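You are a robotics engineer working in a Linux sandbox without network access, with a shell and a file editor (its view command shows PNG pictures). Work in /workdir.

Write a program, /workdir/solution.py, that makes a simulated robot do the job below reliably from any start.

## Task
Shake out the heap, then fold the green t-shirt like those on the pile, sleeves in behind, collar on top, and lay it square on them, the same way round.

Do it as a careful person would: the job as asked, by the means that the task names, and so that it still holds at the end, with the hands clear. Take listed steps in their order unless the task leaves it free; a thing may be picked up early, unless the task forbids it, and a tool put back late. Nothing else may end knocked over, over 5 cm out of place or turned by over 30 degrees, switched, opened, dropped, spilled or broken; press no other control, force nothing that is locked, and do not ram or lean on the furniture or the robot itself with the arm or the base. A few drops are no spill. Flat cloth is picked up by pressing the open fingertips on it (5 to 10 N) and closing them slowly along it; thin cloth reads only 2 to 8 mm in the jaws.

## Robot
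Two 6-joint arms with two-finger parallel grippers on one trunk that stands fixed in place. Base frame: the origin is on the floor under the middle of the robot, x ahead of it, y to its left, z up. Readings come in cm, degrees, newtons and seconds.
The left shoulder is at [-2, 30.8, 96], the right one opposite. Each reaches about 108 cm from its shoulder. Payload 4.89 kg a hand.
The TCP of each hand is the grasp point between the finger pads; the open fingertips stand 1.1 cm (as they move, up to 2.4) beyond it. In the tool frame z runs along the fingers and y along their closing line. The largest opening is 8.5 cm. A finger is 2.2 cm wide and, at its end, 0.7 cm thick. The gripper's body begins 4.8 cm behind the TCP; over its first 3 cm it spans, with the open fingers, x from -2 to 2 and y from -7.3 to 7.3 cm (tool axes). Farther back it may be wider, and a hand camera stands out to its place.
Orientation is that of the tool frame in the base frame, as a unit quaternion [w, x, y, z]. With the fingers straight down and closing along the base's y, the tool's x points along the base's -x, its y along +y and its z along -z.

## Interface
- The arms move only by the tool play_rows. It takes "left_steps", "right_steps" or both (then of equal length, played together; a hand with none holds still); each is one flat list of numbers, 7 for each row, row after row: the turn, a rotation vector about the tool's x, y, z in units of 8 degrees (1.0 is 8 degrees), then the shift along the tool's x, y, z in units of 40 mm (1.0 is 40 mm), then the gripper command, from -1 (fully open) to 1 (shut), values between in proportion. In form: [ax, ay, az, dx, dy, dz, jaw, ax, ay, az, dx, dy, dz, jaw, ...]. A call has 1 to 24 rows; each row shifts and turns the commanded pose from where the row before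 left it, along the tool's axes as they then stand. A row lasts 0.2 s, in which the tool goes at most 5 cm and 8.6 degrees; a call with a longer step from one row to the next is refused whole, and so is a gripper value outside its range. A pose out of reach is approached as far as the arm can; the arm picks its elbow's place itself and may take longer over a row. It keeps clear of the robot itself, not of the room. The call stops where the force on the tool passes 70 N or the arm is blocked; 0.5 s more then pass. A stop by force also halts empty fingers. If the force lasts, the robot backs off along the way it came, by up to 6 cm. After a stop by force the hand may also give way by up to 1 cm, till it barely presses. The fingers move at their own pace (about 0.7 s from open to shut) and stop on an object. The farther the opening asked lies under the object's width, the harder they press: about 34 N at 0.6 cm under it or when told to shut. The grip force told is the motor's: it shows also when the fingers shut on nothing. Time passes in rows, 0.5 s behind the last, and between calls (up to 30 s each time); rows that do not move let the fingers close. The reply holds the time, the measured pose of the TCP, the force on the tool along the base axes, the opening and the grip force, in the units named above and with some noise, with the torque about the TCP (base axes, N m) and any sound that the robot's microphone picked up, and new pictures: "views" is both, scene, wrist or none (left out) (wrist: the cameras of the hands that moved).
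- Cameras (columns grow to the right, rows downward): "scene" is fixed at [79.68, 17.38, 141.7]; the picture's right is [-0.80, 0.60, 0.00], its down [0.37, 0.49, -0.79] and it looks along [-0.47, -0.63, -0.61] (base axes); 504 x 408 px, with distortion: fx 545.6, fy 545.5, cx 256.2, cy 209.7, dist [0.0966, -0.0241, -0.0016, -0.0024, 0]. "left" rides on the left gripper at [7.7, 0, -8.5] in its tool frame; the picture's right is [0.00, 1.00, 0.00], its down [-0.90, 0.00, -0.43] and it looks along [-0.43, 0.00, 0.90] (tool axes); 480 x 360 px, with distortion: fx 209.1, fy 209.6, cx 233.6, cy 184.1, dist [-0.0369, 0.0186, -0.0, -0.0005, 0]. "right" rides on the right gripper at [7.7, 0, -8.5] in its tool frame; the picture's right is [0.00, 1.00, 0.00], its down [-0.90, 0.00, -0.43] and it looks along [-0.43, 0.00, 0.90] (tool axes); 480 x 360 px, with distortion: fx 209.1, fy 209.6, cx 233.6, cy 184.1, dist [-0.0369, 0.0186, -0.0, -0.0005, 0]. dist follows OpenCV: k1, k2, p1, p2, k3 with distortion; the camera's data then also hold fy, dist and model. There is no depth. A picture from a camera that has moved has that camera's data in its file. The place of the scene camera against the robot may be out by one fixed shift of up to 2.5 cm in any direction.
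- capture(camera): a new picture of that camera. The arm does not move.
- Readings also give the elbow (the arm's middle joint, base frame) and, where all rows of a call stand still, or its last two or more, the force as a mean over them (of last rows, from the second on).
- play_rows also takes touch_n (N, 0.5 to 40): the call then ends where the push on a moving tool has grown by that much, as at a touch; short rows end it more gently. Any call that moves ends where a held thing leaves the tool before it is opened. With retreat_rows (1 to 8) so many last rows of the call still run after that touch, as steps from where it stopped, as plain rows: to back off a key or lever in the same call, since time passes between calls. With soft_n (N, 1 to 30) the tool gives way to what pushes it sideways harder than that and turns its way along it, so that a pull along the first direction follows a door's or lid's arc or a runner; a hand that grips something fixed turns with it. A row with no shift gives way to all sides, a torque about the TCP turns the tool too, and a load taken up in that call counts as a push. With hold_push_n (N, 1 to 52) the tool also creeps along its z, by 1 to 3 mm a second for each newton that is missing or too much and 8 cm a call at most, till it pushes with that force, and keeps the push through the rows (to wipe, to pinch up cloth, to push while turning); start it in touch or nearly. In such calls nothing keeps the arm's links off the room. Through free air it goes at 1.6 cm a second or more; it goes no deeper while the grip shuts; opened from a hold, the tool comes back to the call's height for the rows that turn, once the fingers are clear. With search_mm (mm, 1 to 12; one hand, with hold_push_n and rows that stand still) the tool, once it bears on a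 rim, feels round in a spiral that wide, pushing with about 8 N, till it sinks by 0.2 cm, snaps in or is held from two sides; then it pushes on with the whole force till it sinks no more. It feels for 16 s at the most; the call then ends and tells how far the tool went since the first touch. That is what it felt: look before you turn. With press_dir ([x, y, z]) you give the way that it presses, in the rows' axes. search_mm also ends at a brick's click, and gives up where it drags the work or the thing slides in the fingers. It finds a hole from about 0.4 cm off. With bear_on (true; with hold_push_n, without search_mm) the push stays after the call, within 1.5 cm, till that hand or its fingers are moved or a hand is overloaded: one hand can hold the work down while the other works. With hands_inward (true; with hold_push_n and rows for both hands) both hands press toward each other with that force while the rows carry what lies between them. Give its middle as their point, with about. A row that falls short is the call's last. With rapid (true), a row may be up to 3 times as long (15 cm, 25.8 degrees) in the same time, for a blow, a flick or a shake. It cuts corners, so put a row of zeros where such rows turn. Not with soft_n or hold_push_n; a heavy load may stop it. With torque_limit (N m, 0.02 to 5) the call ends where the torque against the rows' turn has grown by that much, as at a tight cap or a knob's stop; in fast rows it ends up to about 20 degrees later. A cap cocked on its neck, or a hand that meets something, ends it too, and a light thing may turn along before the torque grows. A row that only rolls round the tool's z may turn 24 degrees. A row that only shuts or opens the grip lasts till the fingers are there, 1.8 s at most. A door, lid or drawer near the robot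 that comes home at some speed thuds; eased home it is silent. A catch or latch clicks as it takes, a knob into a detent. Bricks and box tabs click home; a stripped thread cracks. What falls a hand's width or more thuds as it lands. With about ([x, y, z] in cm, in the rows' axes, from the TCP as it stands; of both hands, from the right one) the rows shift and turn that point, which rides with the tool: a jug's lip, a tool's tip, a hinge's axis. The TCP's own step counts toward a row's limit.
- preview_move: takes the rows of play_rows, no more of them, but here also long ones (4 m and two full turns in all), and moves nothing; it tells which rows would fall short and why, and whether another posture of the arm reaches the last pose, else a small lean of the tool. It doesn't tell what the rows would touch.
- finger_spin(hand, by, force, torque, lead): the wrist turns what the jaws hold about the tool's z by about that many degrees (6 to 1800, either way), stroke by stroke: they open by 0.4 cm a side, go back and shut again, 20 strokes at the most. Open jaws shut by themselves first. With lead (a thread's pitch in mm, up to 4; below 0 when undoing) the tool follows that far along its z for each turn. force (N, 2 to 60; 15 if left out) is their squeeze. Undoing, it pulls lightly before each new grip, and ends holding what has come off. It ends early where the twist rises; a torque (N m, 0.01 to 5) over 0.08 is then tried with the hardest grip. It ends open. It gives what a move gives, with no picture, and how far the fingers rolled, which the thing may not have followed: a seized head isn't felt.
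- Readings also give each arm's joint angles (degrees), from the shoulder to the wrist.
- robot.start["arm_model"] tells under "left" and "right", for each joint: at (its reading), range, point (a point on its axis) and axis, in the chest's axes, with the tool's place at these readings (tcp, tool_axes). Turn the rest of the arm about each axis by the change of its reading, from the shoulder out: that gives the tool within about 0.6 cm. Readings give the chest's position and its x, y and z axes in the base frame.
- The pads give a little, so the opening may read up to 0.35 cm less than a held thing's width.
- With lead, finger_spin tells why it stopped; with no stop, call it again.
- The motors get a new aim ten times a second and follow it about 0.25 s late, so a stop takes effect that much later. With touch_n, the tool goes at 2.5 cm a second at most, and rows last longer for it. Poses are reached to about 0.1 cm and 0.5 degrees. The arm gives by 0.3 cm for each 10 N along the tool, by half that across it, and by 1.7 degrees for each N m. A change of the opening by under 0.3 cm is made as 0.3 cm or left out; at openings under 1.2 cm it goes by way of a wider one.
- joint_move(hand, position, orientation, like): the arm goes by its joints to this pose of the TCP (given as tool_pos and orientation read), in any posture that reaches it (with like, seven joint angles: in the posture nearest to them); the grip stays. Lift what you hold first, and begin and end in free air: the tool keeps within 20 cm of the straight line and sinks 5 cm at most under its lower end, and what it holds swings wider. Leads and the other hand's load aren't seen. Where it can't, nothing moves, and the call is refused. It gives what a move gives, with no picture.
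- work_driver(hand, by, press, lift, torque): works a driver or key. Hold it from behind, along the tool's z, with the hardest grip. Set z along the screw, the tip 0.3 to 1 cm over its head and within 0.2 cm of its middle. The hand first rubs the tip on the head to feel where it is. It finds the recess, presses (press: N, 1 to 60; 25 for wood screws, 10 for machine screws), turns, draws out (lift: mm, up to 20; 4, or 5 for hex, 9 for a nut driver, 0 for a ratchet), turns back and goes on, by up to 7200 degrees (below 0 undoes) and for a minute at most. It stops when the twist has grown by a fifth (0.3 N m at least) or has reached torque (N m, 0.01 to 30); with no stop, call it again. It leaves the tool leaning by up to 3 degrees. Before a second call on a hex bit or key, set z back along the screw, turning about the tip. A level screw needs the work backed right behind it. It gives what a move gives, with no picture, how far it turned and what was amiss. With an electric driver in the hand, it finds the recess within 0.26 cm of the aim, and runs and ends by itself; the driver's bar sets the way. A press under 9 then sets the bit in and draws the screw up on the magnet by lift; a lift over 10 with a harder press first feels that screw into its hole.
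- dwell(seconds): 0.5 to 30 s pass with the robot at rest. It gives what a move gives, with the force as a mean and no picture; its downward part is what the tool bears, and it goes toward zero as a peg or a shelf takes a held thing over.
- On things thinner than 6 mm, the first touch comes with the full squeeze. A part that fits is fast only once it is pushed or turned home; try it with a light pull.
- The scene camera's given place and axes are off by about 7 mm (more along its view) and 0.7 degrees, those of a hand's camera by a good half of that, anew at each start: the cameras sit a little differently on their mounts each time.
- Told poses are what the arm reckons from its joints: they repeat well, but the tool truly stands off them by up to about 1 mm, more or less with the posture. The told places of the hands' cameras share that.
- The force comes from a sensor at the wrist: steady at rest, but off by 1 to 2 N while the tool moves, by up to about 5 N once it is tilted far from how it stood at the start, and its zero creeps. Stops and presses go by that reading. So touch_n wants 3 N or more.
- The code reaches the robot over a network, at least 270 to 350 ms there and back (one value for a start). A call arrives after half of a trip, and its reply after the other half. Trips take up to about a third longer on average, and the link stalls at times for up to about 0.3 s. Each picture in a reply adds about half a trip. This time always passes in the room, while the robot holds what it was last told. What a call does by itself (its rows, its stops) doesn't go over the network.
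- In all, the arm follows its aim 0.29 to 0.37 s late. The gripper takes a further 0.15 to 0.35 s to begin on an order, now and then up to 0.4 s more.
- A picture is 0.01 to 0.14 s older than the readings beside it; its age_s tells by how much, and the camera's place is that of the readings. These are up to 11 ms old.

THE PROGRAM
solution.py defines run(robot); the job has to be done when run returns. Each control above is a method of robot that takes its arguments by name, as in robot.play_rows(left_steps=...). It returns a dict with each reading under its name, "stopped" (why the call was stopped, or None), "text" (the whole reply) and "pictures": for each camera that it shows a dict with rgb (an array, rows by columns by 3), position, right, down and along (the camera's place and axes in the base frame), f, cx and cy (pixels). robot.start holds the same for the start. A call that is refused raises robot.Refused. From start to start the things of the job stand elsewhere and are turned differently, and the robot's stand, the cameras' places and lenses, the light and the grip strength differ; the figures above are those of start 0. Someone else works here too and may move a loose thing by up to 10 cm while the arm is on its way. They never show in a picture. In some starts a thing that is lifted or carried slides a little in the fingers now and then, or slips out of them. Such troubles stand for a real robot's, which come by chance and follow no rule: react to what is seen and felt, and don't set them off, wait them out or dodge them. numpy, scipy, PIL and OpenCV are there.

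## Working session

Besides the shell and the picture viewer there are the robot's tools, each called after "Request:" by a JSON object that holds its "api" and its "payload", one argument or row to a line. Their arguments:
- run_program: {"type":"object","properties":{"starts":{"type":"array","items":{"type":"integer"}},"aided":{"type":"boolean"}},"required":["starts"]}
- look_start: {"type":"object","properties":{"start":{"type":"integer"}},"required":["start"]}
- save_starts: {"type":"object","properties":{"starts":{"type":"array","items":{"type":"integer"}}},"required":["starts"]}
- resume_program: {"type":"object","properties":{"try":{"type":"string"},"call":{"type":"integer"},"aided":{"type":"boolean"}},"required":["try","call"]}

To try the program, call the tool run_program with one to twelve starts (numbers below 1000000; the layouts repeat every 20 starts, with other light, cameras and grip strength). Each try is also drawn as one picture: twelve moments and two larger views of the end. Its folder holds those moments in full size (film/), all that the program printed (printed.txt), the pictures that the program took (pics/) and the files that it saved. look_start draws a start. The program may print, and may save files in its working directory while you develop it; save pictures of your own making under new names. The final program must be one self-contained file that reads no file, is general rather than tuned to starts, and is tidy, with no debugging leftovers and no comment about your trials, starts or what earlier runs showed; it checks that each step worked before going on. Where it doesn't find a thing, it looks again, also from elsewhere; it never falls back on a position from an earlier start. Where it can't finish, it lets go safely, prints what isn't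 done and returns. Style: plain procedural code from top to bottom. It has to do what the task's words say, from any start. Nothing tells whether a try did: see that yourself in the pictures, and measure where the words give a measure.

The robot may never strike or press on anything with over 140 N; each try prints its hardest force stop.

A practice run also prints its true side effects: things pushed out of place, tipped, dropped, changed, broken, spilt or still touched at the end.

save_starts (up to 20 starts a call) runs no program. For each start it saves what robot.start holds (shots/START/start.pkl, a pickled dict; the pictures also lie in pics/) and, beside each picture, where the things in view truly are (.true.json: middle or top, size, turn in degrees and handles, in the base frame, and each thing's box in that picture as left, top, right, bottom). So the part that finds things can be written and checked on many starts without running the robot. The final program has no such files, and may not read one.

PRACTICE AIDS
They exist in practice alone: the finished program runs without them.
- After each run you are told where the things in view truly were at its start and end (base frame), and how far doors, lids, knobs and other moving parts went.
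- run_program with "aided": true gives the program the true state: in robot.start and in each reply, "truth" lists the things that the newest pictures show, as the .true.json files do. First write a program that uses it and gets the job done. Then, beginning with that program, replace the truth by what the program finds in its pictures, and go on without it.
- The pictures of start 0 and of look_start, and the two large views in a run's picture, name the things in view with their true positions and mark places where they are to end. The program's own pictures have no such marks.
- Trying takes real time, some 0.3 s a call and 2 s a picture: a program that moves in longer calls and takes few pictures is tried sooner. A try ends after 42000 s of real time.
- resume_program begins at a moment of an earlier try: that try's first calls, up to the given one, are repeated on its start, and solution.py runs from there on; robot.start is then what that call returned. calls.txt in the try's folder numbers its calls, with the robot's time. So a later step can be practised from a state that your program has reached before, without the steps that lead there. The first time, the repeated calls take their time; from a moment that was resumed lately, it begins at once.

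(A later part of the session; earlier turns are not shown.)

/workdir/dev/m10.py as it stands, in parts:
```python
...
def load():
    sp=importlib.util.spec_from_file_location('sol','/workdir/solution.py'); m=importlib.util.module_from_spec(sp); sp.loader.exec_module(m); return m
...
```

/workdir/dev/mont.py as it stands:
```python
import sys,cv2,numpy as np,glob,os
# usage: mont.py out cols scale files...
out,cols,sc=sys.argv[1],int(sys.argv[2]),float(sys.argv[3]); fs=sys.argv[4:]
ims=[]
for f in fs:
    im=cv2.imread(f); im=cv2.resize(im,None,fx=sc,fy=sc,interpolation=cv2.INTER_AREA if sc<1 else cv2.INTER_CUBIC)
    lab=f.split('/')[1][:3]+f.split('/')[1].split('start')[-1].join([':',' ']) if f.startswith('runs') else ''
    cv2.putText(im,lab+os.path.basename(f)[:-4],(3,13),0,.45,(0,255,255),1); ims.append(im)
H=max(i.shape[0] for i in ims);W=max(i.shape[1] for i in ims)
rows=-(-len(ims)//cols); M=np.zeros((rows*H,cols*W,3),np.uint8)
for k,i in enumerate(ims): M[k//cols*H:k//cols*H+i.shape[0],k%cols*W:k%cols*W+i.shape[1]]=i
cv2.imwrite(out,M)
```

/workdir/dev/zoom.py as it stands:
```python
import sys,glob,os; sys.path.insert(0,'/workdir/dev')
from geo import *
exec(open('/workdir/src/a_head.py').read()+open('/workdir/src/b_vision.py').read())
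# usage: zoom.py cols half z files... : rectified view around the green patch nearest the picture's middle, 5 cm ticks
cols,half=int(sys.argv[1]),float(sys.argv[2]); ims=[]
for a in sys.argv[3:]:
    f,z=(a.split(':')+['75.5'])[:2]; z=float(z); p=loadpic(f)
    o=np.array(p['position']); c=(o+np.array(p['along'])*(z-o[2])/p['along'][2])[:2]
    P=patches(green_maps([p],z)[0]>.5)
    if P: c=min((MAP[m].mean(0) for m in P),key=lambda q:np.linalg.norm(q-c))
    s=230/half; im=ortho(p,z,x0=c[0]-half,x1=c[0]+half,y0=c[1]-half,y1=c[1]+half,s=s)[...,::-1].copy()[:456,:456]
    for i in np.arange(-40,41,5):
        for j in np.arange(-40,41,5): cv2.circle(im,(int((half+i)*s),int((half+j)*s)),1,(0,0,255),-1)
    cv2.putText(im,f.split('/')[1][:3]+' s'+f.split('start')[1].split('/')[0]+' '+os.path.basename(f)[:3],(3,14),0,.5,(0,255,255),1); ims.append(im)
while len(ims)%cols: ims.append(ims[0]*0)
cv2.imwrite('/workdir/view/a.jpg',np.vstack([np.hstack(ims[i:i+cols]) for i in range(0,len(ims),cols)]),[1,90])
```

```bash
cd /workdir && cat > dev/stage.py <<'EOF'
import sys,glob,os,json,numpy as np
# prints the left-camera downward looks of a run with their positions
for d in sys.argv[1:]:
    out=[]
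    for f in sorted(glob.glob(d+'/pics/*.json')):
        if 'true' in f: continue
        p=json.load(open(f)); b=os.path.basename(f)[:-5]
        out.append(b[:5] if 'scene' in b or 'right' in b else f"{b[:3]}({p['position'][0]:.0f},{p['position'][1]:.0f},{p['position'][2]-74:.0f})")
    print(d,' '.join(out[7:]))
EOF
python3 dev/stage.py runs/015_start*; for k in 1 6 8 12 14 16 0 3 9 11 13 19; do echo "== $k"; grep -h "^FLAT\|^HALF\|length\|^STACK\|MISHAP\|^TIP\|TRUTH" runs/015_start$k/log.txt | sed 's/array//g' | cut -c1-220; done
```

```text
runs/015_start0 010(49,34,53) 012(49,12,53) 019(49,28,54) 028(51,14,54) 036(63,32,54) 043(52,59,54) 046_r 051(56,-18,40) 061_r 063_r 066_r 077(54,3,58) 095_s 104(53,-3,56) 111(52,35,54) 122_s 130(52,35,56) 132(52,65,28) 141(51,68,54) 147(49,28,54)
runs/015_start1 009(63,63,53) 012(63,41,53) 019(63,57,54) 028(69,35,54) 036(52,72,54) 040_r 044(74,8,40) 058_r 060_r 063_r 075(54,16,58) 094(56,21,66) 109_s 117(52,-2,56) 124(52,39,54) 133_s 141(52,40,56) 143(52,70,28) 150(57,11,54) 157(63,58,54)
runs/015_start11 009(45,76,53) 012(46,54,53) 019(46,70,54) 028(63,68,54) 037(44,87,54) 044(45,86,54) 048_r 052(66,25,40) 065_r 067_r 069_r 081(54,31,58) 098_s 107(54,12,56) 114(44,51,54) 128_s 133_s
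runs/015_start12 009(58,44,53) 012(58,22,53) 019(58,38,54) 027(57,23,54) 035(66,41,54) 044(51,60,54) 051(51,59,54) 055_r 059(64,-5,40) 074_r 077_r 079_r 093(54,3,58) 111(53,11,66) 123_s 131(54,-3,56) 138(52,40,54) 146_s 154(52,41,56) 156(52,71,28) 164(54,68,54) 170(58,39,54)
runs/015_start13 009(67,49,53) 012(67,27,53) 019(67,43,54) 028(66,26,54) 035(71,41,54) 042(55,59,54) 046_r 050(72,-2,40) 060_r 062_r 064_r 076(56,5,58) 093_s 102(54,-2,56) 109(56,35,54) 120_s 128(56,36,56) 130(56,66,28) 137(70,60,54) 143(67,44,54)
runs/015_start14 009(46,54,53) 012(46,32,53) 019(46,48,54) 028(54,83,54) 037(42,92,54) 044(52,67,54) 048_r 052(69,4,40) 062_r 064_r 066_r 080(54,11,58) 097(55,18,66) 109_s 117(54,-3,56) 125(52,39,54) 136_s 144(53,39,56) 146(53,69,28) 154(51,68,54) 160(46,48,54)
runs/015_start16 009(64,66,53) 012(64,44,53) 018(64,60,54) 027(63,50,54) 034(67,58,54) 043(55,77,54) 047_r 051(73,11,40) 061_r 063_r 065_r 080(59,21,58) 097(58,27,66) 112_s 120(56,2,56) 128(56,44,54) 141_s 149(56,45,56) 151(56,75,28) 158(55,85,54) 164(65,69,54) 169(63,60,54) 175(64,63,54)
runs/015_start19 009(44,70,53) 012(44,48,53) 019(44,64,54) 027(42,80,54) 035(66,62,54) 044(52,77,54) 048_r 052(63,11,40) 062_r 064_r 066_r 078(54,21,58) 093_s 102(53,2,56) 109(52,42,54) 118_s 126(53,43,56) 128(52,73,28) 137(48,77,54) 143(44,64,54) 149(42,71,54) 154(44,64,54)
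runs/015_start3 009(49,86,53) 012(49,64,53) 019(49,80,54) 027(51,68,54) 035(64,70,54) 045(42,92,54) 049(56,21,64) 053(68,26,40) 063_r 065_r 067_r 079(54,36,58) 096_s 105(54,18,56) 112(42,57,54) 123_s 128_s
runs/015_start6 010(57,72,53) 012(57,50,53) 019(57,66,54) 028(68,61,54) 037(51,89,54) 044(52,77,54) 048_r 052(69,11,40) 062_r 064_r 066_r 078(54,21,58) 098(57,26,66) 113_s 121(54,2,56) 128(52,44,54) 137_s 145(53,45,56) 147(53,75,28) 154(54,20,54) 161(58,67,54) 164_s
runs/015_start8 009(54,71,53) 012(55,49,53) 019(55,65,54) 028(69,58,54) 038(50,83,54) 042_r 046(76,20,40) 057_r 059_r 062_r 076(54,27,58) 096(57,30,66) 111_s 119(53,8,56) 126(50,51,54) 137_s 145(51,51,56) 147(51,81,28) 154(57,20,54) 161(55,66,54) 167(55,65,54)
runs/015_start9 009(47,60,53) 012(47,38,53) 018(47,54,54) 028(45,95,54) 035(63,68,54) 041(52,66,54) 045_r 050(62,2,40) 060_r 062_r 064_r 079(54,11,58) 097_s 106(54,-3,56) 113(52,35,54) 122_s 130(53,36,56) 132(53,66,28) 141(45,71,54) 147(46,56,54)
== 1
TIP [66.27  2.76 96.52] [1.57 2.66 0.42]
FLAT 37 14.89 fit [56.16 46.41] 91.47 -1 0.97 edges 35.0 79.75 44.75 far_y 14.2 ends [(-17.2, 45.2), (-18.2, 46.8), (-19.5, 43.5)]
HALF neck [ 53.39 -16.18] 0.69 [ 0.39 -0.58] width 46.72 angle -93.75 by print -93.48 22.35 56.94
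   length -32.99 clear 18.5
STACK {'middle': ([52.04, 42.94]), 'angle': -91.78, 'size': ([37.94, 28.61]), 'fullness': 0.94} rel [-2.58  0.08] print [-6.08  0.09] 52.42
== 6
TIP [64.66  6.64 96.95] [0.86 2.54 0.45]
FLAT 37 21.18 fit [56.41 52.38] 90.3 -1 0.98 edges 34.75 79.75 45.0 far_y 19.7 ends [(-13.0, 51.5), (-13.8, 52.5), (-14.5, 48.8)]
HALF neck [ 53.64 -11.15] 0.92 [-0.56  0.05] width 51.75 angle -91.62 by print -94.53 21.57 54.71
   length -33.28 clear 23.25
STACK {'middle': ([53.01, 45.52]), 'angle': -88.51, 'size': ([33.94, 32.  ]), 'fullness': 0.97} rel [-0.27  0.29] print [-5.32  0.52] 52.55
MISHAP stopped in row 13 (left hand): the force on the tool passed its limit at 79 N (the readings are from after the stop); the commanded pose is now the measured one t 377.9 | l [60.6, 48.19, 75.77] F[0.0, 0.4, 5.8] ga
== 8
TIP [62.53 14.91 95.52] [ 1.23  3.61 -0.18]
  TRUTH USED
FLAT 37 25.38 fit [54.56 57.15] 95.19 -1 0.91 edges 37.0 80.25 43.25 far_y 26.56 ends [(-5.8, 55.8), (-6.2, 57.8), (-6.5, 54.8)]
HALF neck [53.89 -4.44] 1.0 [-0.21  0.36] width 50.41 angle -90.78 by print -96.62 21.0 46.6
   length -33.52 clear 30.0
STACK {'middle': ([50.11, 52.11]), 'angle': -88.29, 'size': ([34.39, 29.32]), 'fullness': 0.95} rel [-0.76 -0.54] print [-4.57  1.73] 49.24
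== 12
TIP [63.84 -1.03 98.47] [1.34 2.67 0.77]
FLAT 37 1.9 fit [56.88 32.64] 90.64 -1 0.96 edges 34.5 80.5 46.0 far_y 0.09 ends [(-31.2, 31.8), (-32.8, 32.8), (-30.2, 29.2)]
HALF neck [ 52.64 -15.43] 0.85 [-1.36 -0.23] width 50.45 angle -90.24 by print -92.49 21.99 47.15
   length -34.12 clear 19.25
STACK {'middle': ([51.95, 41.67]), 'angle': -88.31, 'size': ([34.19, 31.97]), 'fullness': 0.98} rel [-0.59 -0.32] print [-5.57  0.94] 46.19
== 14
TIP [57.91  0.99 95.97] [1.21 0.59 0.67]
FLAT 36.05 11.08 fit [55.04 40.96] 85.1 -1 0.86 edges 34.25 75.75 41.5 far_y 6.32 ends [(-23.0, 40.0), (-24.2, 41.0), (-23.2, 35.8)]
HALF neck [ 54.64 -17.93] 0.54 [ 1.84 -4.13] width 52.76 angle -86.27 by print -89.33 25.07 43.98
   length -36.5 clear 18.0
STACK {'middle': ([52.67, 40.68]), 'angle': -86.6, 'size': ([36.54, 30.28]), 'fullness': 0.95} rel [-1.59  0.11] print [-10.32   2.34] 48.66
== 16
TIP [66.97  8.34 95.97] [0.87 2.64 0.77]
FLAT 41.63 21.11 fit [60.45 51.15] 90.96 -1 0.93 edges 40.0 83.25 43.25 far_y 18.74 ends [(-12.0, 50.0), (-13.0, 51.5), (-13.2, 47.8)]
HALF neck [ 60.77 -11.96] 0.69 [ 3.97 -2.06] width 45.51 angle -85.83 by print -83.69 24.01 60.51
   length -35.93 clear 23.5
STACK {'middle': ([55.96, 46.48]), 'angle': -87.78, 'size': ([35.76, 29.97]), 'fullness': 0.93} rel [-1.37 -0.19] print [-7.54 -1.71] 58.48
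== 0
TIP [61.21  0.71 95.48] [ 1.91  2.11 -0.12]
HALF neck [ 51.89 -19.93] 0.65 [-0.31 -9.13] width 48.71 angle -93.07 by print -93.78 21.57 45.49
   length -33.02 clear 14.25
STACK {'middle': ([52.53, 35.8 ]), 'angle': -88.36, 'size': ([33.97, 31.79]), 'fullness': 0.97} rel [-0.49 -0.  ] print [-5.53  0.32] 40.93
== 3
TIP [61.11 21.93 95.49] [ 0.81  2.73 -0.31]
HALF neck [45.14  1.93] 0.69 [-7.56 -3.57] width 44.68 angle -111.9 by print -115.82 22.64 46.83
   length -30.59 clear 35.75
MISHAP the left hand fell short t 286.3 | l [30.92, 70.65, 86.58] F[-1.3, -0.2, -0.2] gap 2.57 g 0.1 | r [32.57, 44.83, 86.4] F[0.2, -0.1, -0.6] gap 2.51 g 0.1
== 9
TIP [61.87 -3.58 98.98] [1.57 2.12 1.48]
HALF neck [ 56.39 -19.93] 0.62 [ 2.89 -4.03] width 45.2 angle -85.71 by print -85.72 21.86 58.85
   length -34.42 clear 13.75
STACK {'middle': ([53.12, 35.85]), 'angle': -90.28, 'size': ([34.52, 31.99]), 'fullness': 0.96} rel [-0.29  0.68] print [-6.37 -0.06] 50.99
== 11
TIP [62.21 19.4  96.  ] [1.51 2.5  0.2 ]
HALF neck [50.39 -3.86] 0.65 [ -2.61 -10.96] width 48.0 angle -98.95 by print -100.8 22.12 43.8
   length -32.18 clear 30.5
MISHAP the left hand fell short t 295.4 | l [31.36, 67.18, 83.46] F[0.7, 0.9, 0.0] gap 2.48 g 0.1 | r [31.91, 40.21, 83.11] F[0.6, 0.0, -1.0] gap 2.57 g 0.0
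== 13
TIP [68.75  0.69 96.5 ] [0.05 0.09 0.7 ]
HALF neck [ 51.36 -19.18] 0.65 [-4.54 -5.88] width 44.14 angle -105.61 by print -105.45 21.51 43.45
   length -30.23 clear 14.5
STACK {'middle': ([55.24, 38.23]), 'angle': -88.62, 'size': ([37.4, 29.1]), 'fullness': 0.92} rel [-2.12 -0.74] print [-6.07 -1.11] 45.15
== 19
TIP [63.28  7.29 95.97] [1.68 2.79 0.17]
HALF neck [ 51.39 -13.49] 0.62 [-2.21 -8.89] width 48.93 angle -98.54 by print -99.83 22.54 52.15
   length -32.14 clear 21.0
STACK {'middle': ([53.09, 44.11]), 'angle': -89.54, 'size': ([35.36, 31.01]), 'fullness': 0.95} rel [-1.2   0.63] print [-6.15  0.39] 48.64
```

```bash
cd /workdir && R=runs/015_start; python3 dev/zoom.py 3 42 ${R}1/pics/117_left.png ${R}6/pics/121_left.png ${R}8/pics/119_left.png ${R}12/pics/131_left.png ${R}14/pics/117_left.png ${R}16/pics/120_left.png; cp view/a.jpg view/b.jpg;  python3 dev/zoom.py 3 42 ${R}0/pics/104_left.png ${R}3/pics/105_left.png ${R}9/pics/106_left.png ${R}11/pics/107_left.png ${R}13/pics/102_left.png ${R}19/pics/102_left.png; cp view/a.jpg view/c.jpg; python3 dev/zoom.py 4 26 ${R}1/pics/141_left.png:80 ${R}6/pics/145_left.png:80 ${R}8/pics/145_left.png:80 ${R}12/pics/154_left.png:80 ${R}14/pics/144_left.png:80 ${R}16/pics/149_left.png:80 ${R}0/pics/130_left.png:80 ${R}9/pics/130_left.png:80 ${R}13/pics/128_left.png:80 ${R}19/pics/126_left.png:80 ${R}19/pics/109_left.png:78.5
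```

```text
(no output)
```

View /workdir/view/b.jpg

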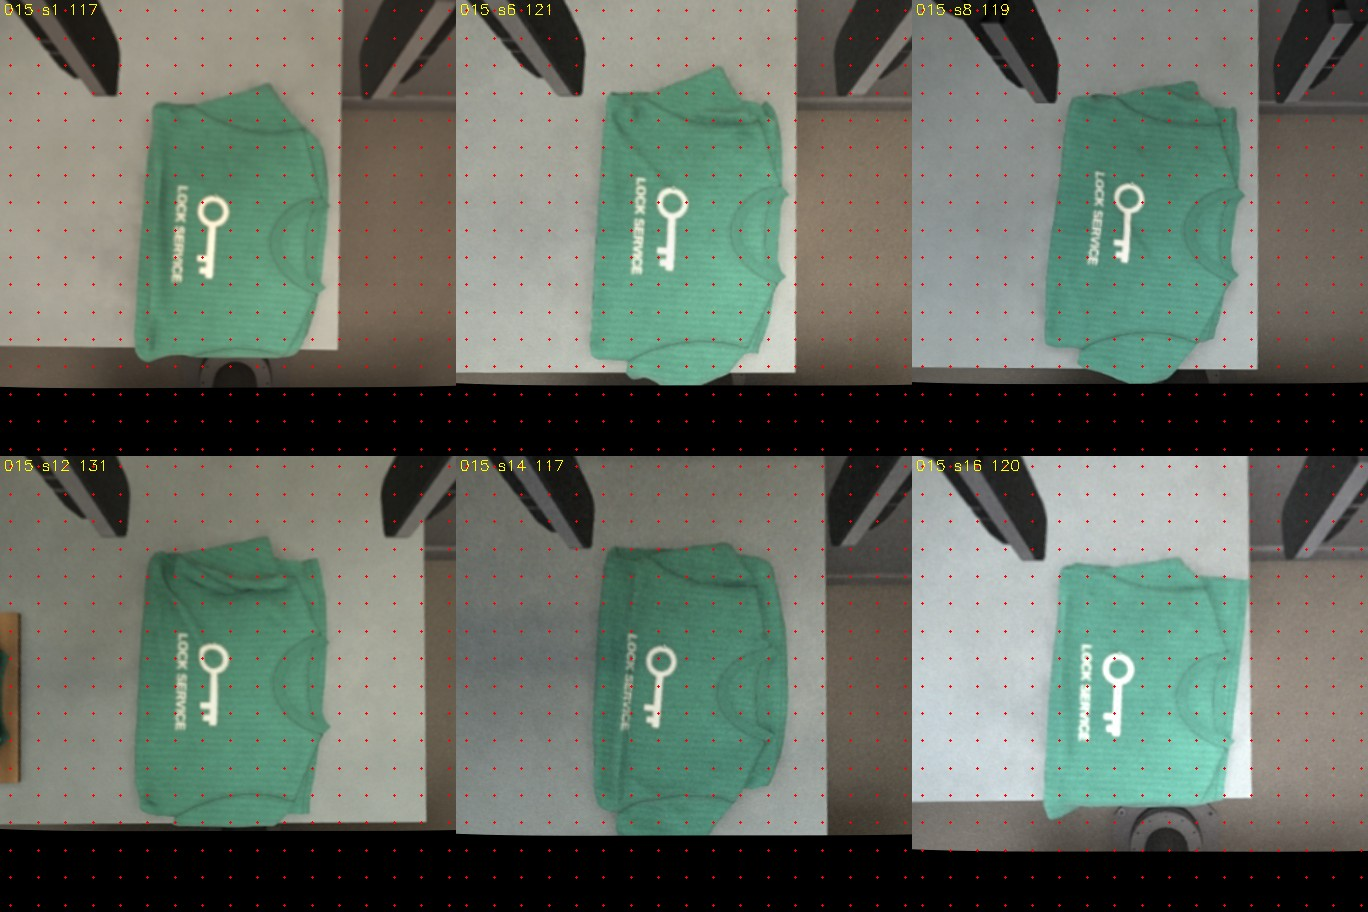

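View /workdir/view/c.jpg

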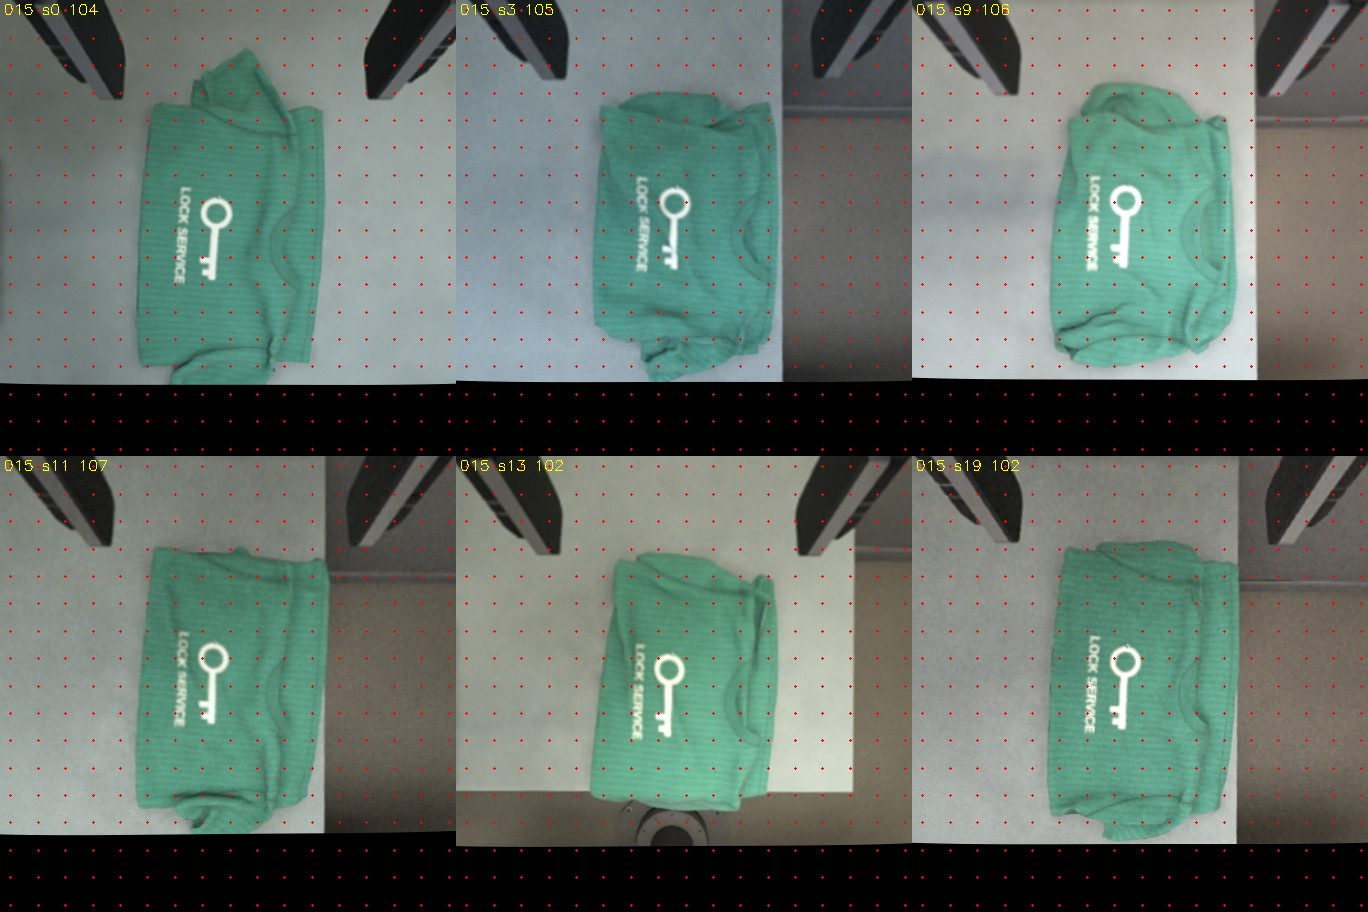

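View /workdir/view/a.jpg

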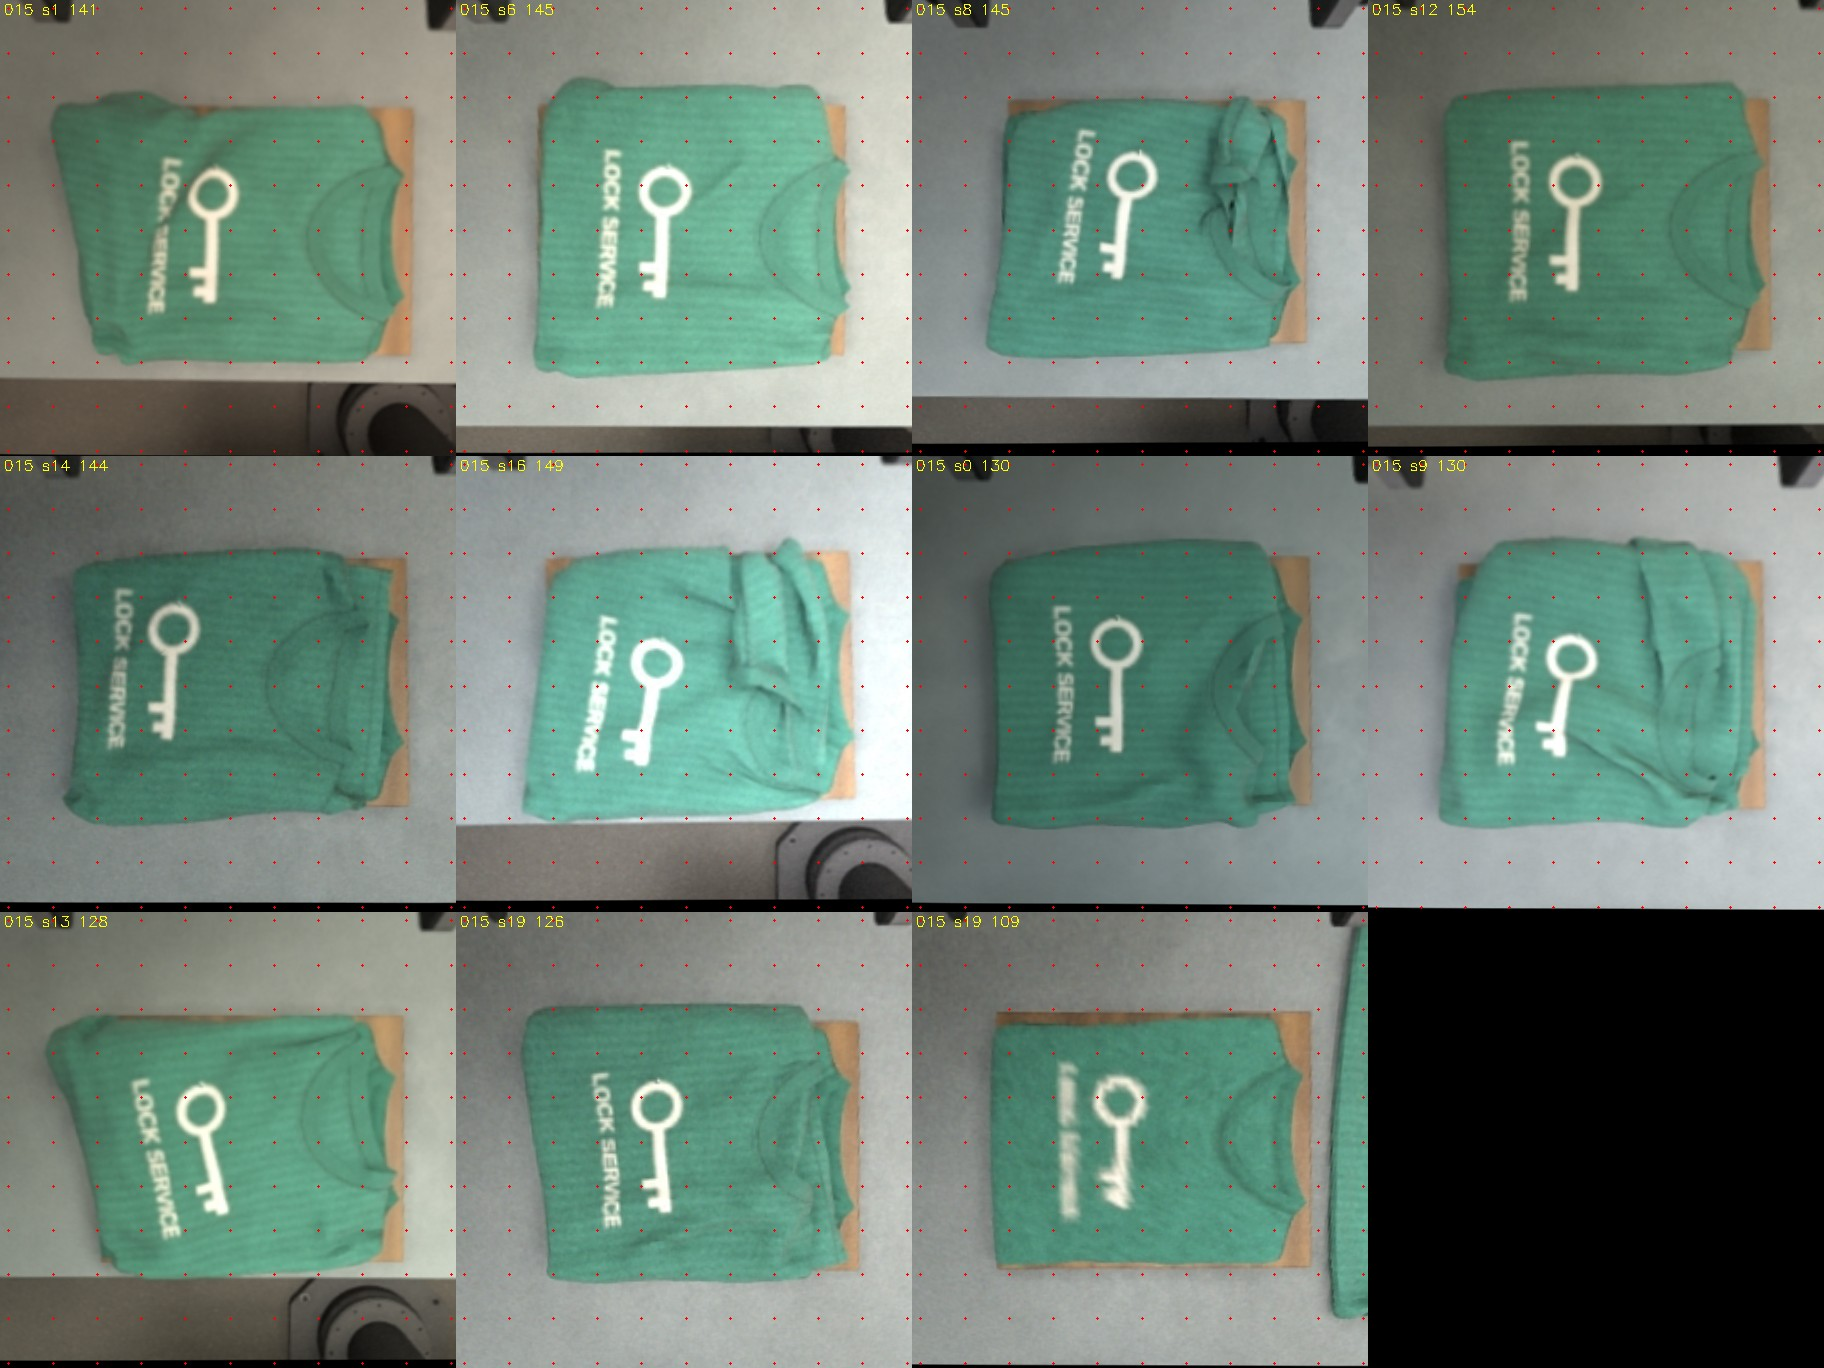

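```bash
cd /workdir && R=runs/015_start; python3 dev/mont.py view/a.jpg 4 0.8 ${R}1/pics/133_scene.png ${R}6/pics/137_scene.png ${R}8/pics/137_scene.png ${R}12/pics/146_scene.png ${R}14/pics/136_scene.png ${R}16/pics/141_scene.png ${R}1/pics/109_scene.png ${R}6/pics/113_scene.png ${R}8/pics/111_scene.png ${R}12/pics/123_scene.png ${R}14/pics/109_scene.png ${R}16/pics/112_scene.png; for k in 1 6 8 12 14 16; do echo "== $k"; grep -A40 "^DIAG" runs/015_start$k/log.txt | grep -v "PUSH\|pushed\|  pile" | sed 's/array//g; s/ open .*//; s/, /,/g' | cut -c1-190 | sed -n '1,20p'; done
```

```text
== 1
DIAG [54.63 26.29] 138.17 1 1.0 57.64 [1.13 0.39]
slack t 154.1 | l [45.47,5.38,76.64] F[1.9,1.0,7.8] gap 0.4 g 7.2 | r [82.06,-31.3,84.1] F[-0.4,0.3,-0.4] gap 0.32 g 31.5
pinched t 158.2 | l [45.47,5.38,76.68] F[0.5,0.5,2.3] gap 0.32 g 25.3 | r [82.07,-31.3,84.1] F[-0.4,0.1,0.1] gap 0.32 g 31.8
side hold slack t 164.9 | l [70.3,38.46,137.55] F[-0.5,0.6,-0.6] gap 0.32 g 25.3 | r [70.19,-17.08,138.0] F[-0.2,1.1,-1.0] gap 0.29 g 32.3
side hold t 167.9 | l [70.01,40.56,138.08] F[-0.2,-0.2,-0.8] gap 0.32 g 24.8 | r [70.02,-16.97,138.06] F[-0.1,1.9,-0.3] gap 0.29 g 32.0
out 60
   T flat own [[33.2,-19.5,74.2],[73.7,-18.3,74.2],[92.6,33.4,74.2],[47.4,33.3,74.1]] neck [56.9,46.7,74.2]
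FLAT 37 14.89 fit [56.16 46.41] 91.47 -1 0.97 edges 35.0 79.75 44.75 far_y 14.2 ends [(-17.2,45.2),(-18.2,46.8),(-19.5,43.5)]
slack t 205.0 | l [77.14,14.29,76.69] F[-1.6,0.7,6.9] gap 0.43 g 11.5 | r [37.35,14.95,76.65] F[0.5,1.0,5.6] gap 0.36 g 33.3
pinched t 209.4 | l [77.08,14.27,76.76] F[-0.2,0.5,2.4] gap 0.4 g 21.8 | r [37.36,14.95,76.65] F[0.5,0.8,5.5] gap 0.36 g 32.6
cross hang slack t 215.2 | l [76.63,21.24,114.61] F[1.9,-0.6,-0.1] gap 0.36 g 22.4 | r [41.71,2.08,114.83] F[-0.1,0.3,-0.5] gap 0.36 g 32.8
cross hang t 217.9 | l [77.12,21.57,114.97] F[1.2,-0.7,-0.2] gap 0.36 g 22.3 | r [41.34,1.72,115.0] F[0.5,0.3,0.0] gap 0.36 g 32.4
   T cross hang own [[73.5,-15.4,80.0],[31.1,-16.4,81.0],[28.2,-16.3,91.6],[76.2,-22.2,91.2]] neck [51.9,-21.7,81.7]
   T half own [[70.2,-11.4,74.2],[33.3,-10.9,72.8],[31.2,0.0,60.7],[78.4,-7.5,74.7]] neck [53.0,-15.6,74.4]
HALF neck [ 53.39 -16.18] 0.69 [ 0.39 -0.58] width 46.72 angle -93.75 by print -93.48 22.35 56.94
   length -32.99 clear 18.5
pinched t 286.0 | l [41.11,15.45,76.92] F[0.1,-1.2,6.8] gap 0.36 g 32.6 | r [39.4,-11.0,76.79] F[0.4,0.9,6.5] gap 0.4 g 32.5
over t 296.6 | l [45.41,55.88,134.18] F[0.6,-0.4,-0.6] gap 0.32 g 32.8 | r [44.78,28.45,134.54] F[-0.3,-0.1,0.4] gap 0.36 g 32.9
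   T over own [[45.2,51.1,82.1],[40.2,54.2,100.3],[42.1,40.1,112.6],[47.4,37.2,85.3]] neck [45.8,25.6,120.8]
laid t 306.5 | l [39.52,55.77,82.8] F[1.7,-0.4,1.2] gap 0.36 g 32.7 | r [38.86,28.56,82.72] F[0.5,0.0,0.9] gap 0.36 g 32.8
== 6
DIAG [53.22 30.42] 139.32 1 1.0 57.19 [0.42 0.22]
slack t 157.0 | l [44.77,9.38,76.59] F[2.6,0.8,7.1] gap 0.49 g 5.9 | r [81.77,-26.31,83.96] F[0.0,0.4,0.3] gap 0.32 g 44.3
pinched t 161.7 | l [44.78,9.4,76.72] F[1.4,0.9,0.6] gap 0.32 g 44.6 | r [81.77,-26.31,83.95] F[0.2,0.4,0.3] gap 0.32 g 44.3
side hold slack t 168.2 | l [70.38,44.66,137.44] F[0.7,-0.8,-0.8] gap 0.32 g 44.9 | r [70.03,-12.16,137.89] F[-0.3,0.4,-1.5] gap 0.32 g 44.0
side hold t 171.2 | l [69.94,46.75,138.03] F[0.8,-3.8,-0.6] gap 0.32 g 44.9 | r [69.99,-12.19,137.95] F[-0.3,2.6,-1.5] gap 0.32 g 44.6
out 60
   T flat own [[35.5,-13.8,74.2],[74.8,-13.8,74.2],[92.4,38.0,74.3],[46.4,39.4,74.1]] neck [57.1,52.5,74.2]
FLAT 37 21.18 fit [56.41 52.38] 90.3 -1 0.98 edges 34.75 79.75 45.0 far_y 19.7 ends [(-13.0,51.5),(-13.8,52.5),(-14.5,48.8)]
slack t 206.3 | l [77.21,19.61,76.6] F[-0.2,1.2,6.5] gap 0.43 g 10.1 | r [37.35,21.19,76.74] F[1.0,-0.2,6.7] gap 0.52 g 4.8
pinched t 212.1 | l [77.19,19.6,76.69] F[1.0,0.5,1.0] gap 0.35 g 31.5 | r [37.36,21.21,76.87] F[0.4,0.1,0.9] gap 0.35 g 44.4
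cross hang slack t 217.8 | l [77.04,26.63,114.53] F[1.4,-0.2,-1.9] gap 0.35 g 31.0 | r [41.54,8.15,114.57] F[-0.8,0.1,-1.3] gap 0.35 g 44.4
cross hang t 220.2 | l [77.47,26.99,114.93] F[0.4,-0.3,-1.6] gap 0.35 g 31.1 | r [41.14,7.88,114.94] F[-0.2,0.1,-1.2] gap 0.35 g 45.0
   T cross hang own [[76.7,-12.9,80.1],[32.5,-12.0,81.0],[27.4,-12.9,90.9],[79.9,-19.6,91.7]] neck [53.0,-16.8,81.0]
   T half own [[78.3,-8.9,75.9],[33.3,-7.2,74.3],[28.6,6.3,74.5],[83.1,-0.3,74.7]] neck [54.2,-11.2,74.7]
HALF neck [ 53.64 -11.15] 0.92 [-0.56  0.05] width 51.75 angle -91.62 by print -94.53 21.57 54.71
   length -33.28 clear 23.25
pinched t 289.0 | l [40.24,20.28,76.84] F[1.3,-1.6,5.5] gap 0.41 g 44.4 | r [39.63,-6.54,76.8] F[-0.7,1.5,8.0] gap 0.64 g 17.5
over t 299.5 | l [45.15,60.59,134.84] F[0.8,-0.3,-1.2] gap 0.35 g 44.5 | r [46.09,33.01,134.83] F[-1.9,-0.2,-2.0] gap 0.64 g 17.2
   T over own [[46.9,31.2,95.2],[43.9,33.6,128.4],[43.5,44.4,116.0],[47.5,40.4,86.7]] neck [49.3,30.2,121.9]
laid t 309.1 | l [39.08,60.52,83.14] F[1.9,-0.2,0.0] gap 0.35 g 44.7 | r [40.33,32.76,83.16] F[-0.3,-0.3,0.3] gap 0.64 g 16.1
== 8
DIAG [52.86 38.12] 135.73 1 0.98 49.47 [1.26 0.32]
slack t 154.5 | l [42.83,17.65,76.69] F[-0.1,-1.0,5.5] gap 0.36 g 11.4 | r [81.73,-21.55,84.01] F[0.1,-0.2,-0.2] gap 0.31 g 25.8
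pinched t 158.7 | l [42.82,17.62,76.74] F[0.3,0.1,2.0] gap 0.31 g 29.1 | r [81.73,-21.54,84.0] F[0.4,0.2,0.0] gap 0.31 g 26.1
side hold slack t 166.2 | l [69.94,48.75,137.85] F[-0.1,0.1,-1.0] gap 0.31 g 29.3 | r [69.87,-6.41,137.9] F[0.1,0.3,-1.0] gap 0.31 g 26.2
side hold t 170.1 | l [70.03,50.99,138.05] F[-0.2,-0.4,-0.7] gap 0.31 g 29.8 | r [70.08,-6.56,138.1] F[0.2,0.5,-1.2] gap 0.31 g 26.1
out 60
   T flat own [[36.9,-8.8,74.2],[79.0,-6.5,74.2],[92.8,46.6,74.4],[48.0,45.4,74.1]] neck [56.4,58.4,74.2]
FLAT 37 25.38 fit [54.56 57.15] 95.19 -1 0.91 edges 37.0 80.25 43.25 far_y 26.56 ends [(-5.8,55.8),(-6.2,57.8),(-6.5,54.8)]
slack t 207.6 | l [77.89,26.63,76.74] F[-2.2,0.5,8.1] gap 0.41 g 11.7 | r [39.49,25.47,76.75] F[1.4,0.0,7.1] gap 0.43 g 33.8
pinched t 211.5 | l [77.86,26.63,76.78] F[-0.1,0.0,2.6] gap 0.36 g 25.0 | r [39.5,25.47,76.75] F[1.1,-0.1,7.3] gap 0.43 g 33.9
cross hang slack t 217.6 | l [76.96,33.42,114.58] F[-2.2,-0.6,0.4] gap 0.36 g 25.2 | r [44.18,12.92,114.68] F[0.5,-0.1,0.3] gap 0.41 g 34.3
cross hang t 220.5 | l [78.67,34.2,114.98] F[-5.3,-2.1,0.6] gap 0.36 g 25.1 | r [42.71,11.92,115.03] F[4.0,2.0,0.1] gap 0.41 g 33.9
   T cross hang own [[75.7,-7.5,80.1],[34.4,-5.1,81.2],[27.5,-7.3,91.0],[74.8,-11.1,90.0]] neck [52.9,-10.8,82.0]
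   T half own [[78.7,-4.9,74.2],[34.6,1.4,74.2],[28.9,12.5,74.4],[78.3,2.3,75.0]] neck [54.1,-4.8,74.5]
HALF neck [53.89 -4.44] 1.0 [-0.21  0.36] width 50.41 angle -90.78 by print -96.62 21.0 46.6
   length -33.52 clear 30.0
slack t 289.2 | l [39.94,26.97,76.88] F[0.1,-1.3,8.3] gap 0.77 g 8.7 | r [39.87,-0.12,76.75] F[1.4,1.3,6.7] gap 0.65 g 8.8
pinched t 293.6 | l [39.97,26.98,76.99] F[-0.3,-0.3,0.9] gap 0.6 g 33.6 | r [39.86,-0.09,76.91] F[0.3,0.0,1.3] gap 0.53 g 33.7
  short right [ 60.45   0.09 132.48] [ 59.86  -0.17 133.2 ]
over t 304.9 | l [43.32,66.96,133.17] F[-1.5,-0.8,0.1] gap 0.6 g 34.3 | r [44.1,39.23,133.24] F[0.8,-0.4,0.4] gap 0.53 g 33.6
== 12
DIAG [52.78 13.3 ] 138.48 1 1.0 48.35 [-0.42  0.2 ]
slack t 196.0 | l [43.96,-7.65,76.63] F[0.7,-0.1,6.8] gap 0.36 g 6.5 | r [81.56,-43.55,83.88] F[-0.4,-0.1,-0.6] gap 0.32 g 17.6
pinched t 199.8 | l [43.97,-7.67,76.64] F[0.5,-0.4,2.2] gap 0.32 g 20.3 | r [81.56,-43.55,83.88] F[-0.6,0.0,-0.5] gap 0.32 g 17.7
side hold slack t 206.4 | l [70.13,25.77,137.4] F[-1.0,-0.4,-0.4] gap 0.32 g 20.6 | r [70.28,-30.02,137.97] F[0.1,-0.4,-0.7] gap 0.32 g 17.6
side hold t 209.3 | l [70.07,27.47,137.99] F[-0.7,-1.7,0.0] gap 0.32 g 20.6 | r [69.92,-30.05,138.03] F[0.1,0.3,-0.6] gap 0.32 g 17.8
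out 60
   T flat own [[36.0,-33.0,74.2],[70.6,-28.0,74.2],[93.8,18.3,74.8],[46.7,20.0,74.1]] neck [58.6,32.5,74.2]
FLAT 37 1.9 fit [56.88 32.64] 90.64 -1 0.96 edges 34.5 80.5 46.0 far_y 0.09 ends [(-31.2,31.8),(-32.8,32.8),(-30.2,29.2)]
pinched t 241.6 | l [78.02,-0.02,76.65] F[-2.5,1.5,7.9] gap 0.36 g 25.1 | r [36.97,1.91,76.81] F[1.0,-0.2,7.3] gap 0.43 g 24.9
cross hang slack t 247.3 | l [77.91,7.36,114.62] F[-0.8,0.3,-0.3] gap 0.32 g 24.8 | r [41.36,-11.37,114.75] F[-0.3,-0.4,-2.1] gap 0.4 g 24.9
cross hang t 249.8 | l [77.72,7.39,115.02] F[-1.0,1.1,-0.3] gap 0.32 g 25.1 | r [41.28,-11.45,114.97] F[-0.3,-0.5,-2.5] gap 0.4 g 24.8
   T cross hang own [[74.1,-14.9,80.3],[30.7,-17.4,81.5],[25.5,-18.4,91.2],[76.0,-22.9,91.9]] neck [52.1,-20.8,81.6]
   T half own [[77.3,-15.0,74.2],[31.6,-12.7,74.2],[27.0,-0.9,64.8],[80.0,-5.7,74.4]] neck [54.0,-15.2,74.7]
HALF neck [ 52.64 -15.43] 0.85 [-1.36 -0.23] width 50.45 angle -90.24 by print -92.49 21.99 47.15
   length -34.12 clear 19.25
pinched t 310.3 | l [38.53,16.57,76.87] F[0.0,-0.9,8.3] gap 0.65 g 17.5 | r [38.38,-11.13,76.85] F[0.1,0.1,5.8] gap 0.68 g 19.7
over t 320.7 | l [45.04,57.45,135.42] F[-0.6,-0.6,0.3] gap 0.65 g 16.6 | r [45.78,28.93,135.27] F[-0.3,-0.7,-1.9] gap 0.65 g 19.4
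   T over own [[48.3,26.4,95.6],[46.0,31.1,128.5],[42.2,39.0,117.3],[47.9,37.1,85.6]] neck [49.7,26.2,121.3]
laid t 330.5 | l [38.89,57.28,83.47] F[0.5,0.2,0.7] gap 0.65 g 16.9 | r [39.82,28.91,83.56] F[0.2,-0.4,-0.8] gap 0.65 g 19.0
   T stacked own [[61.3,25.8,79.0],[44.5,29.7,79.3],[53.4,39.4,79.7],[51.0,36.7,78.9]] neck [52.7,25.2,79.3]
== 14
DIAG [51.66 20.1 ] 137.58 1 1.0 49.88 [ 0.16 -0.7 ]
pinched t 165.7 | l [42.45,-0.63,76.62] F[0.5,-1.2,7.7] gap 0.36 g 18.4 | r [81.82,-37.06,84.07] F[-0.3,0.5,-0.4] gap 0.28 g 39.2
side hold slack t 172.3 | l [69.66,34.59,137.84] F[0.4,0.0,-0.5] gap 0.32 g 17.4 | r [70.1,-22.37,137.92] F[0.0,0.7,-0.9] gap 0.28 g 39.2
side hold t 175.3 | l [69.95,36.65,138.05] F[0.1,-0.9,-0.7] gap 0.32 g 17.8 | r [70.05,-22.28,137.98] F[0.9,0.6,0.3] gap 0.28 g 39.3
out 53.0
   T flat own [[35.6,-24.0,74.2],[70.6,-23.6,74.2],[90.1,23.6,74.3],[46.1,30.6,74.1]] neck [56.9,42.2,74.2]
FLAT 36.05 11.08 fit [55.04 40.96] 85.1 -1 0.86 edges 34.25 75.75 41.5 far_y 6.32 ends [(-23.0,40.0),(-24.2,41.0),(-23.2,35.8)]
pinched t 211.7 | l [73.32,10.98,76.69] F[-0.6,0.6,6.1] gap 0.36 g 44.4 | r [36.69,11.14,76.82] F[1.4,0.0,6.3] gap 0.4 g 44.6
cross hang slack t 217.5 | l [72.91,17.32,114.63] F[-0.8,-1.0,-2.5] gap 0.32 g 44.6 | r [41.0,-1.03,114.68] F[0.0,0.7,0.2] gap 0.36 g 45.0
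cross hang t 220.7 | l [75.37,18.6,114.97] F[-3.4,-2.9,-2.4] gap 0.32 g 44.7 | r [38.64,-2.47,114.95] F[3.3,2.4,0.0] gap 0.36 g 45.0
   T cross hang own [[74.1,-16.4,80.8],[35.4,-15.2,78.8],[27.7,-17.6,93.6],[73.3,-21.8,91.4]] neck [51.1,-21.6,83.2]
   T half own [[75.0,-10.0,74.2],[37.5,-12.4,74.2],[30.0,2.3,74.3],[75.7,-6.7,75.2]] neck [52.8,-13.8,74.8]
HALF neck [ 54.64 -17.93] 0.54 [ 1.84 -4.13] width 52.76 angle -86.27 by print -89.33 25.07 43.98
   length -36.5 clear 18.0
slack t 288.5 | l [38.12,15.36,76.83] F[0.5,-1.0,5.6] gap 0.48 g 5.8 | r [40.0,-14.63,76.62] F[0.8,1.5,7.6] gap 0.44 g 4.4
pinched t 293.4 | l [38.1,15.33,76.93] F[0.8,-0.5,1.5] gap 0.32 g 36.9 | r [40.0,-14.64,76.7] F[0.8,0.4,1.2] gap 0.32 g 28.6
over t 304.0 | l [45.15,57.65,134.34] F[-0.7,-1.0,-1.5] gap 0.32 g 36.8 | r [45.92,26.92,134.42] F[-0.4,0.0,0.5] gap 0.32 g 29.2
   T over own [[42.9,24.4,93.1],[44.8,29.1,131.2],[43.0,46.9,114.9],[49.3,36.4,83.9]] neck [48.8,28.3,120.7]
laid t 313.9 | l [39.06,57.79,82.57] F[0.5,0.0,0.0] gap 0.32 g 36.8 | r [39.99,26.85,82.54] F[0.1,0.1,0.9] gap 0.32 g 29.1
   T stacked own [[54.2,25.0,79.0],[40.0,29.4,79.9],[54.3,47.4,79.4],[49.8,37.1,78.9]] neck [52.6,28.0,80.0]
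== 16
DIAG [58.79 29.55] 140.8 1 1.0 67.43 [0.79 0.35]
pinched t 155.5 | l [50.76,8.2,76.61] F[0.5,0.5,7.6] gap 0.36 g 22.4 | r [87.21,-26.9,83.84] F[-0.5,0.0,-0.3] gap 0.27 g 18.7
side hold slack t 162.0 | l [70.24,44.69,137.56] F[-0.8,-2.6,-1.2] gap 0.36 g 21.5 | r [70.06,-12.37,138.03] F[-0.6,1.0,-2.0] gap 0.23 g 17.8
side hold t 165.0 | l [70.01,46.68,138.03] F[-0.7,-3.4,-1.0] gap 0.36 g 21.7 | r [69.98,-12.32,137.95] F[-0.9,2.1,-1.7] gap 0.23 g 18.1
out 60
   T flat own [[36.7,-12.8,73.6],[77.0,-14.1,74.2],[96.8,37.3,74.2],[51.7,38.5,74.1]] neck [61.5,51.8,74.2]
FLAT 41.63 21.11 fit [60.45 51.15] 90.96 -1 0.93 edges 40.0 83.25 43.25 far_y 18.74 ends [(-12.0,50.0),(-13.0,51.5),(-13.2,47.8)]
slack t 197.4 | l [80.53,18.72,76.65] F[-1.7,-0.2,7.6] gap 0.44 g 13.3 | r [42.48,21.16,76.74] F[0.1,-0.3,8.0] gap 0.48 g 22.0
pinched t 201.8 | l [80.5,18.7,76.74] F[-0.4,-0.6,0.3] gap 0.44 g 14.4 | r [42.48,21.16,76.74] F[0.1,-0.4,8.1] gap 0.48 g 21.7
cross hang slack t 207.5 | l [80.7,25.43,114.43] F[0.0,-0.5,-0.7] gap 0.4 g 13.9 | r [46.41,8.59,114.73] F[-0.7,0.4,-2.0] gap 0.48 g 21.7
cross hang t 210.5 | l [82.49,26.37,114.96] F[-1.5,-0.6,-0.5] gap 0.4 g 13.6 | r [44.48,7.59,114.93] F[1.0,0.8,-1.8] gap 0.48 g 21.9
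   T cross hang own [[76.9,-13.0,78.7],[32.6,-13.2,80.9],[29.4,-12.5,90.4],[73.7,-18.2,92.7]] neck [56.0,-16.5,82.0]
   T half own [[78.5,-14.5,74.3],[38.8,-6.3,70.5],[35.2,5.5,59.4],[75.6,-0.8,74.5]] neck [56.8,-9.9,74.6]
HALF neck [ 60.77 -11.96] 0.69 [ 3.97 -2.06] width 45.51 angle -85.83 by print -83.69 24.01 60.51
   length -35.93 clear 23.5
slack t 275.6 | l [43.99,20.62,76.92] F[0.2,-2.0,5.5] gap 0.63 g 13.1 | r [46.21,-8.76,76.8] F[0.0,0.6,7.4] gap 0.48 g 21.6
slack t 284.3 | l [43.99,20.6,77.02] F[-0.3,-0.9,1.6] gap 0.61 g 10.5 | r [46.21,-8.76,76.8] F[0.1,0.9,7.8] gap 0.48 g 21.8
pinched t 292.0 | l [43.97,20.59,77.03] F[-0.6,-1.0,1.3] gap 0.61 g 11.3 | r [46.21,-8.76,76.8] F[0.0,0.4,7.6] gap 0.48 g 22.2
over t 302.4 | l [48.58,63.11,134.33] F[-0.2,-0.6,0.0] gap 0.53 g 21.7 | r [49.54,32.95,134.08] F[-1.4,0.0,-2.3] gap 0.44 g 21.6
   T over own [[54.3,32.5,101.1],[47.5,35.0,121.6],[44.9,48.5,111.8],[49.7,38.5,91.2]] neck [54.2,35.5,126.3]
```

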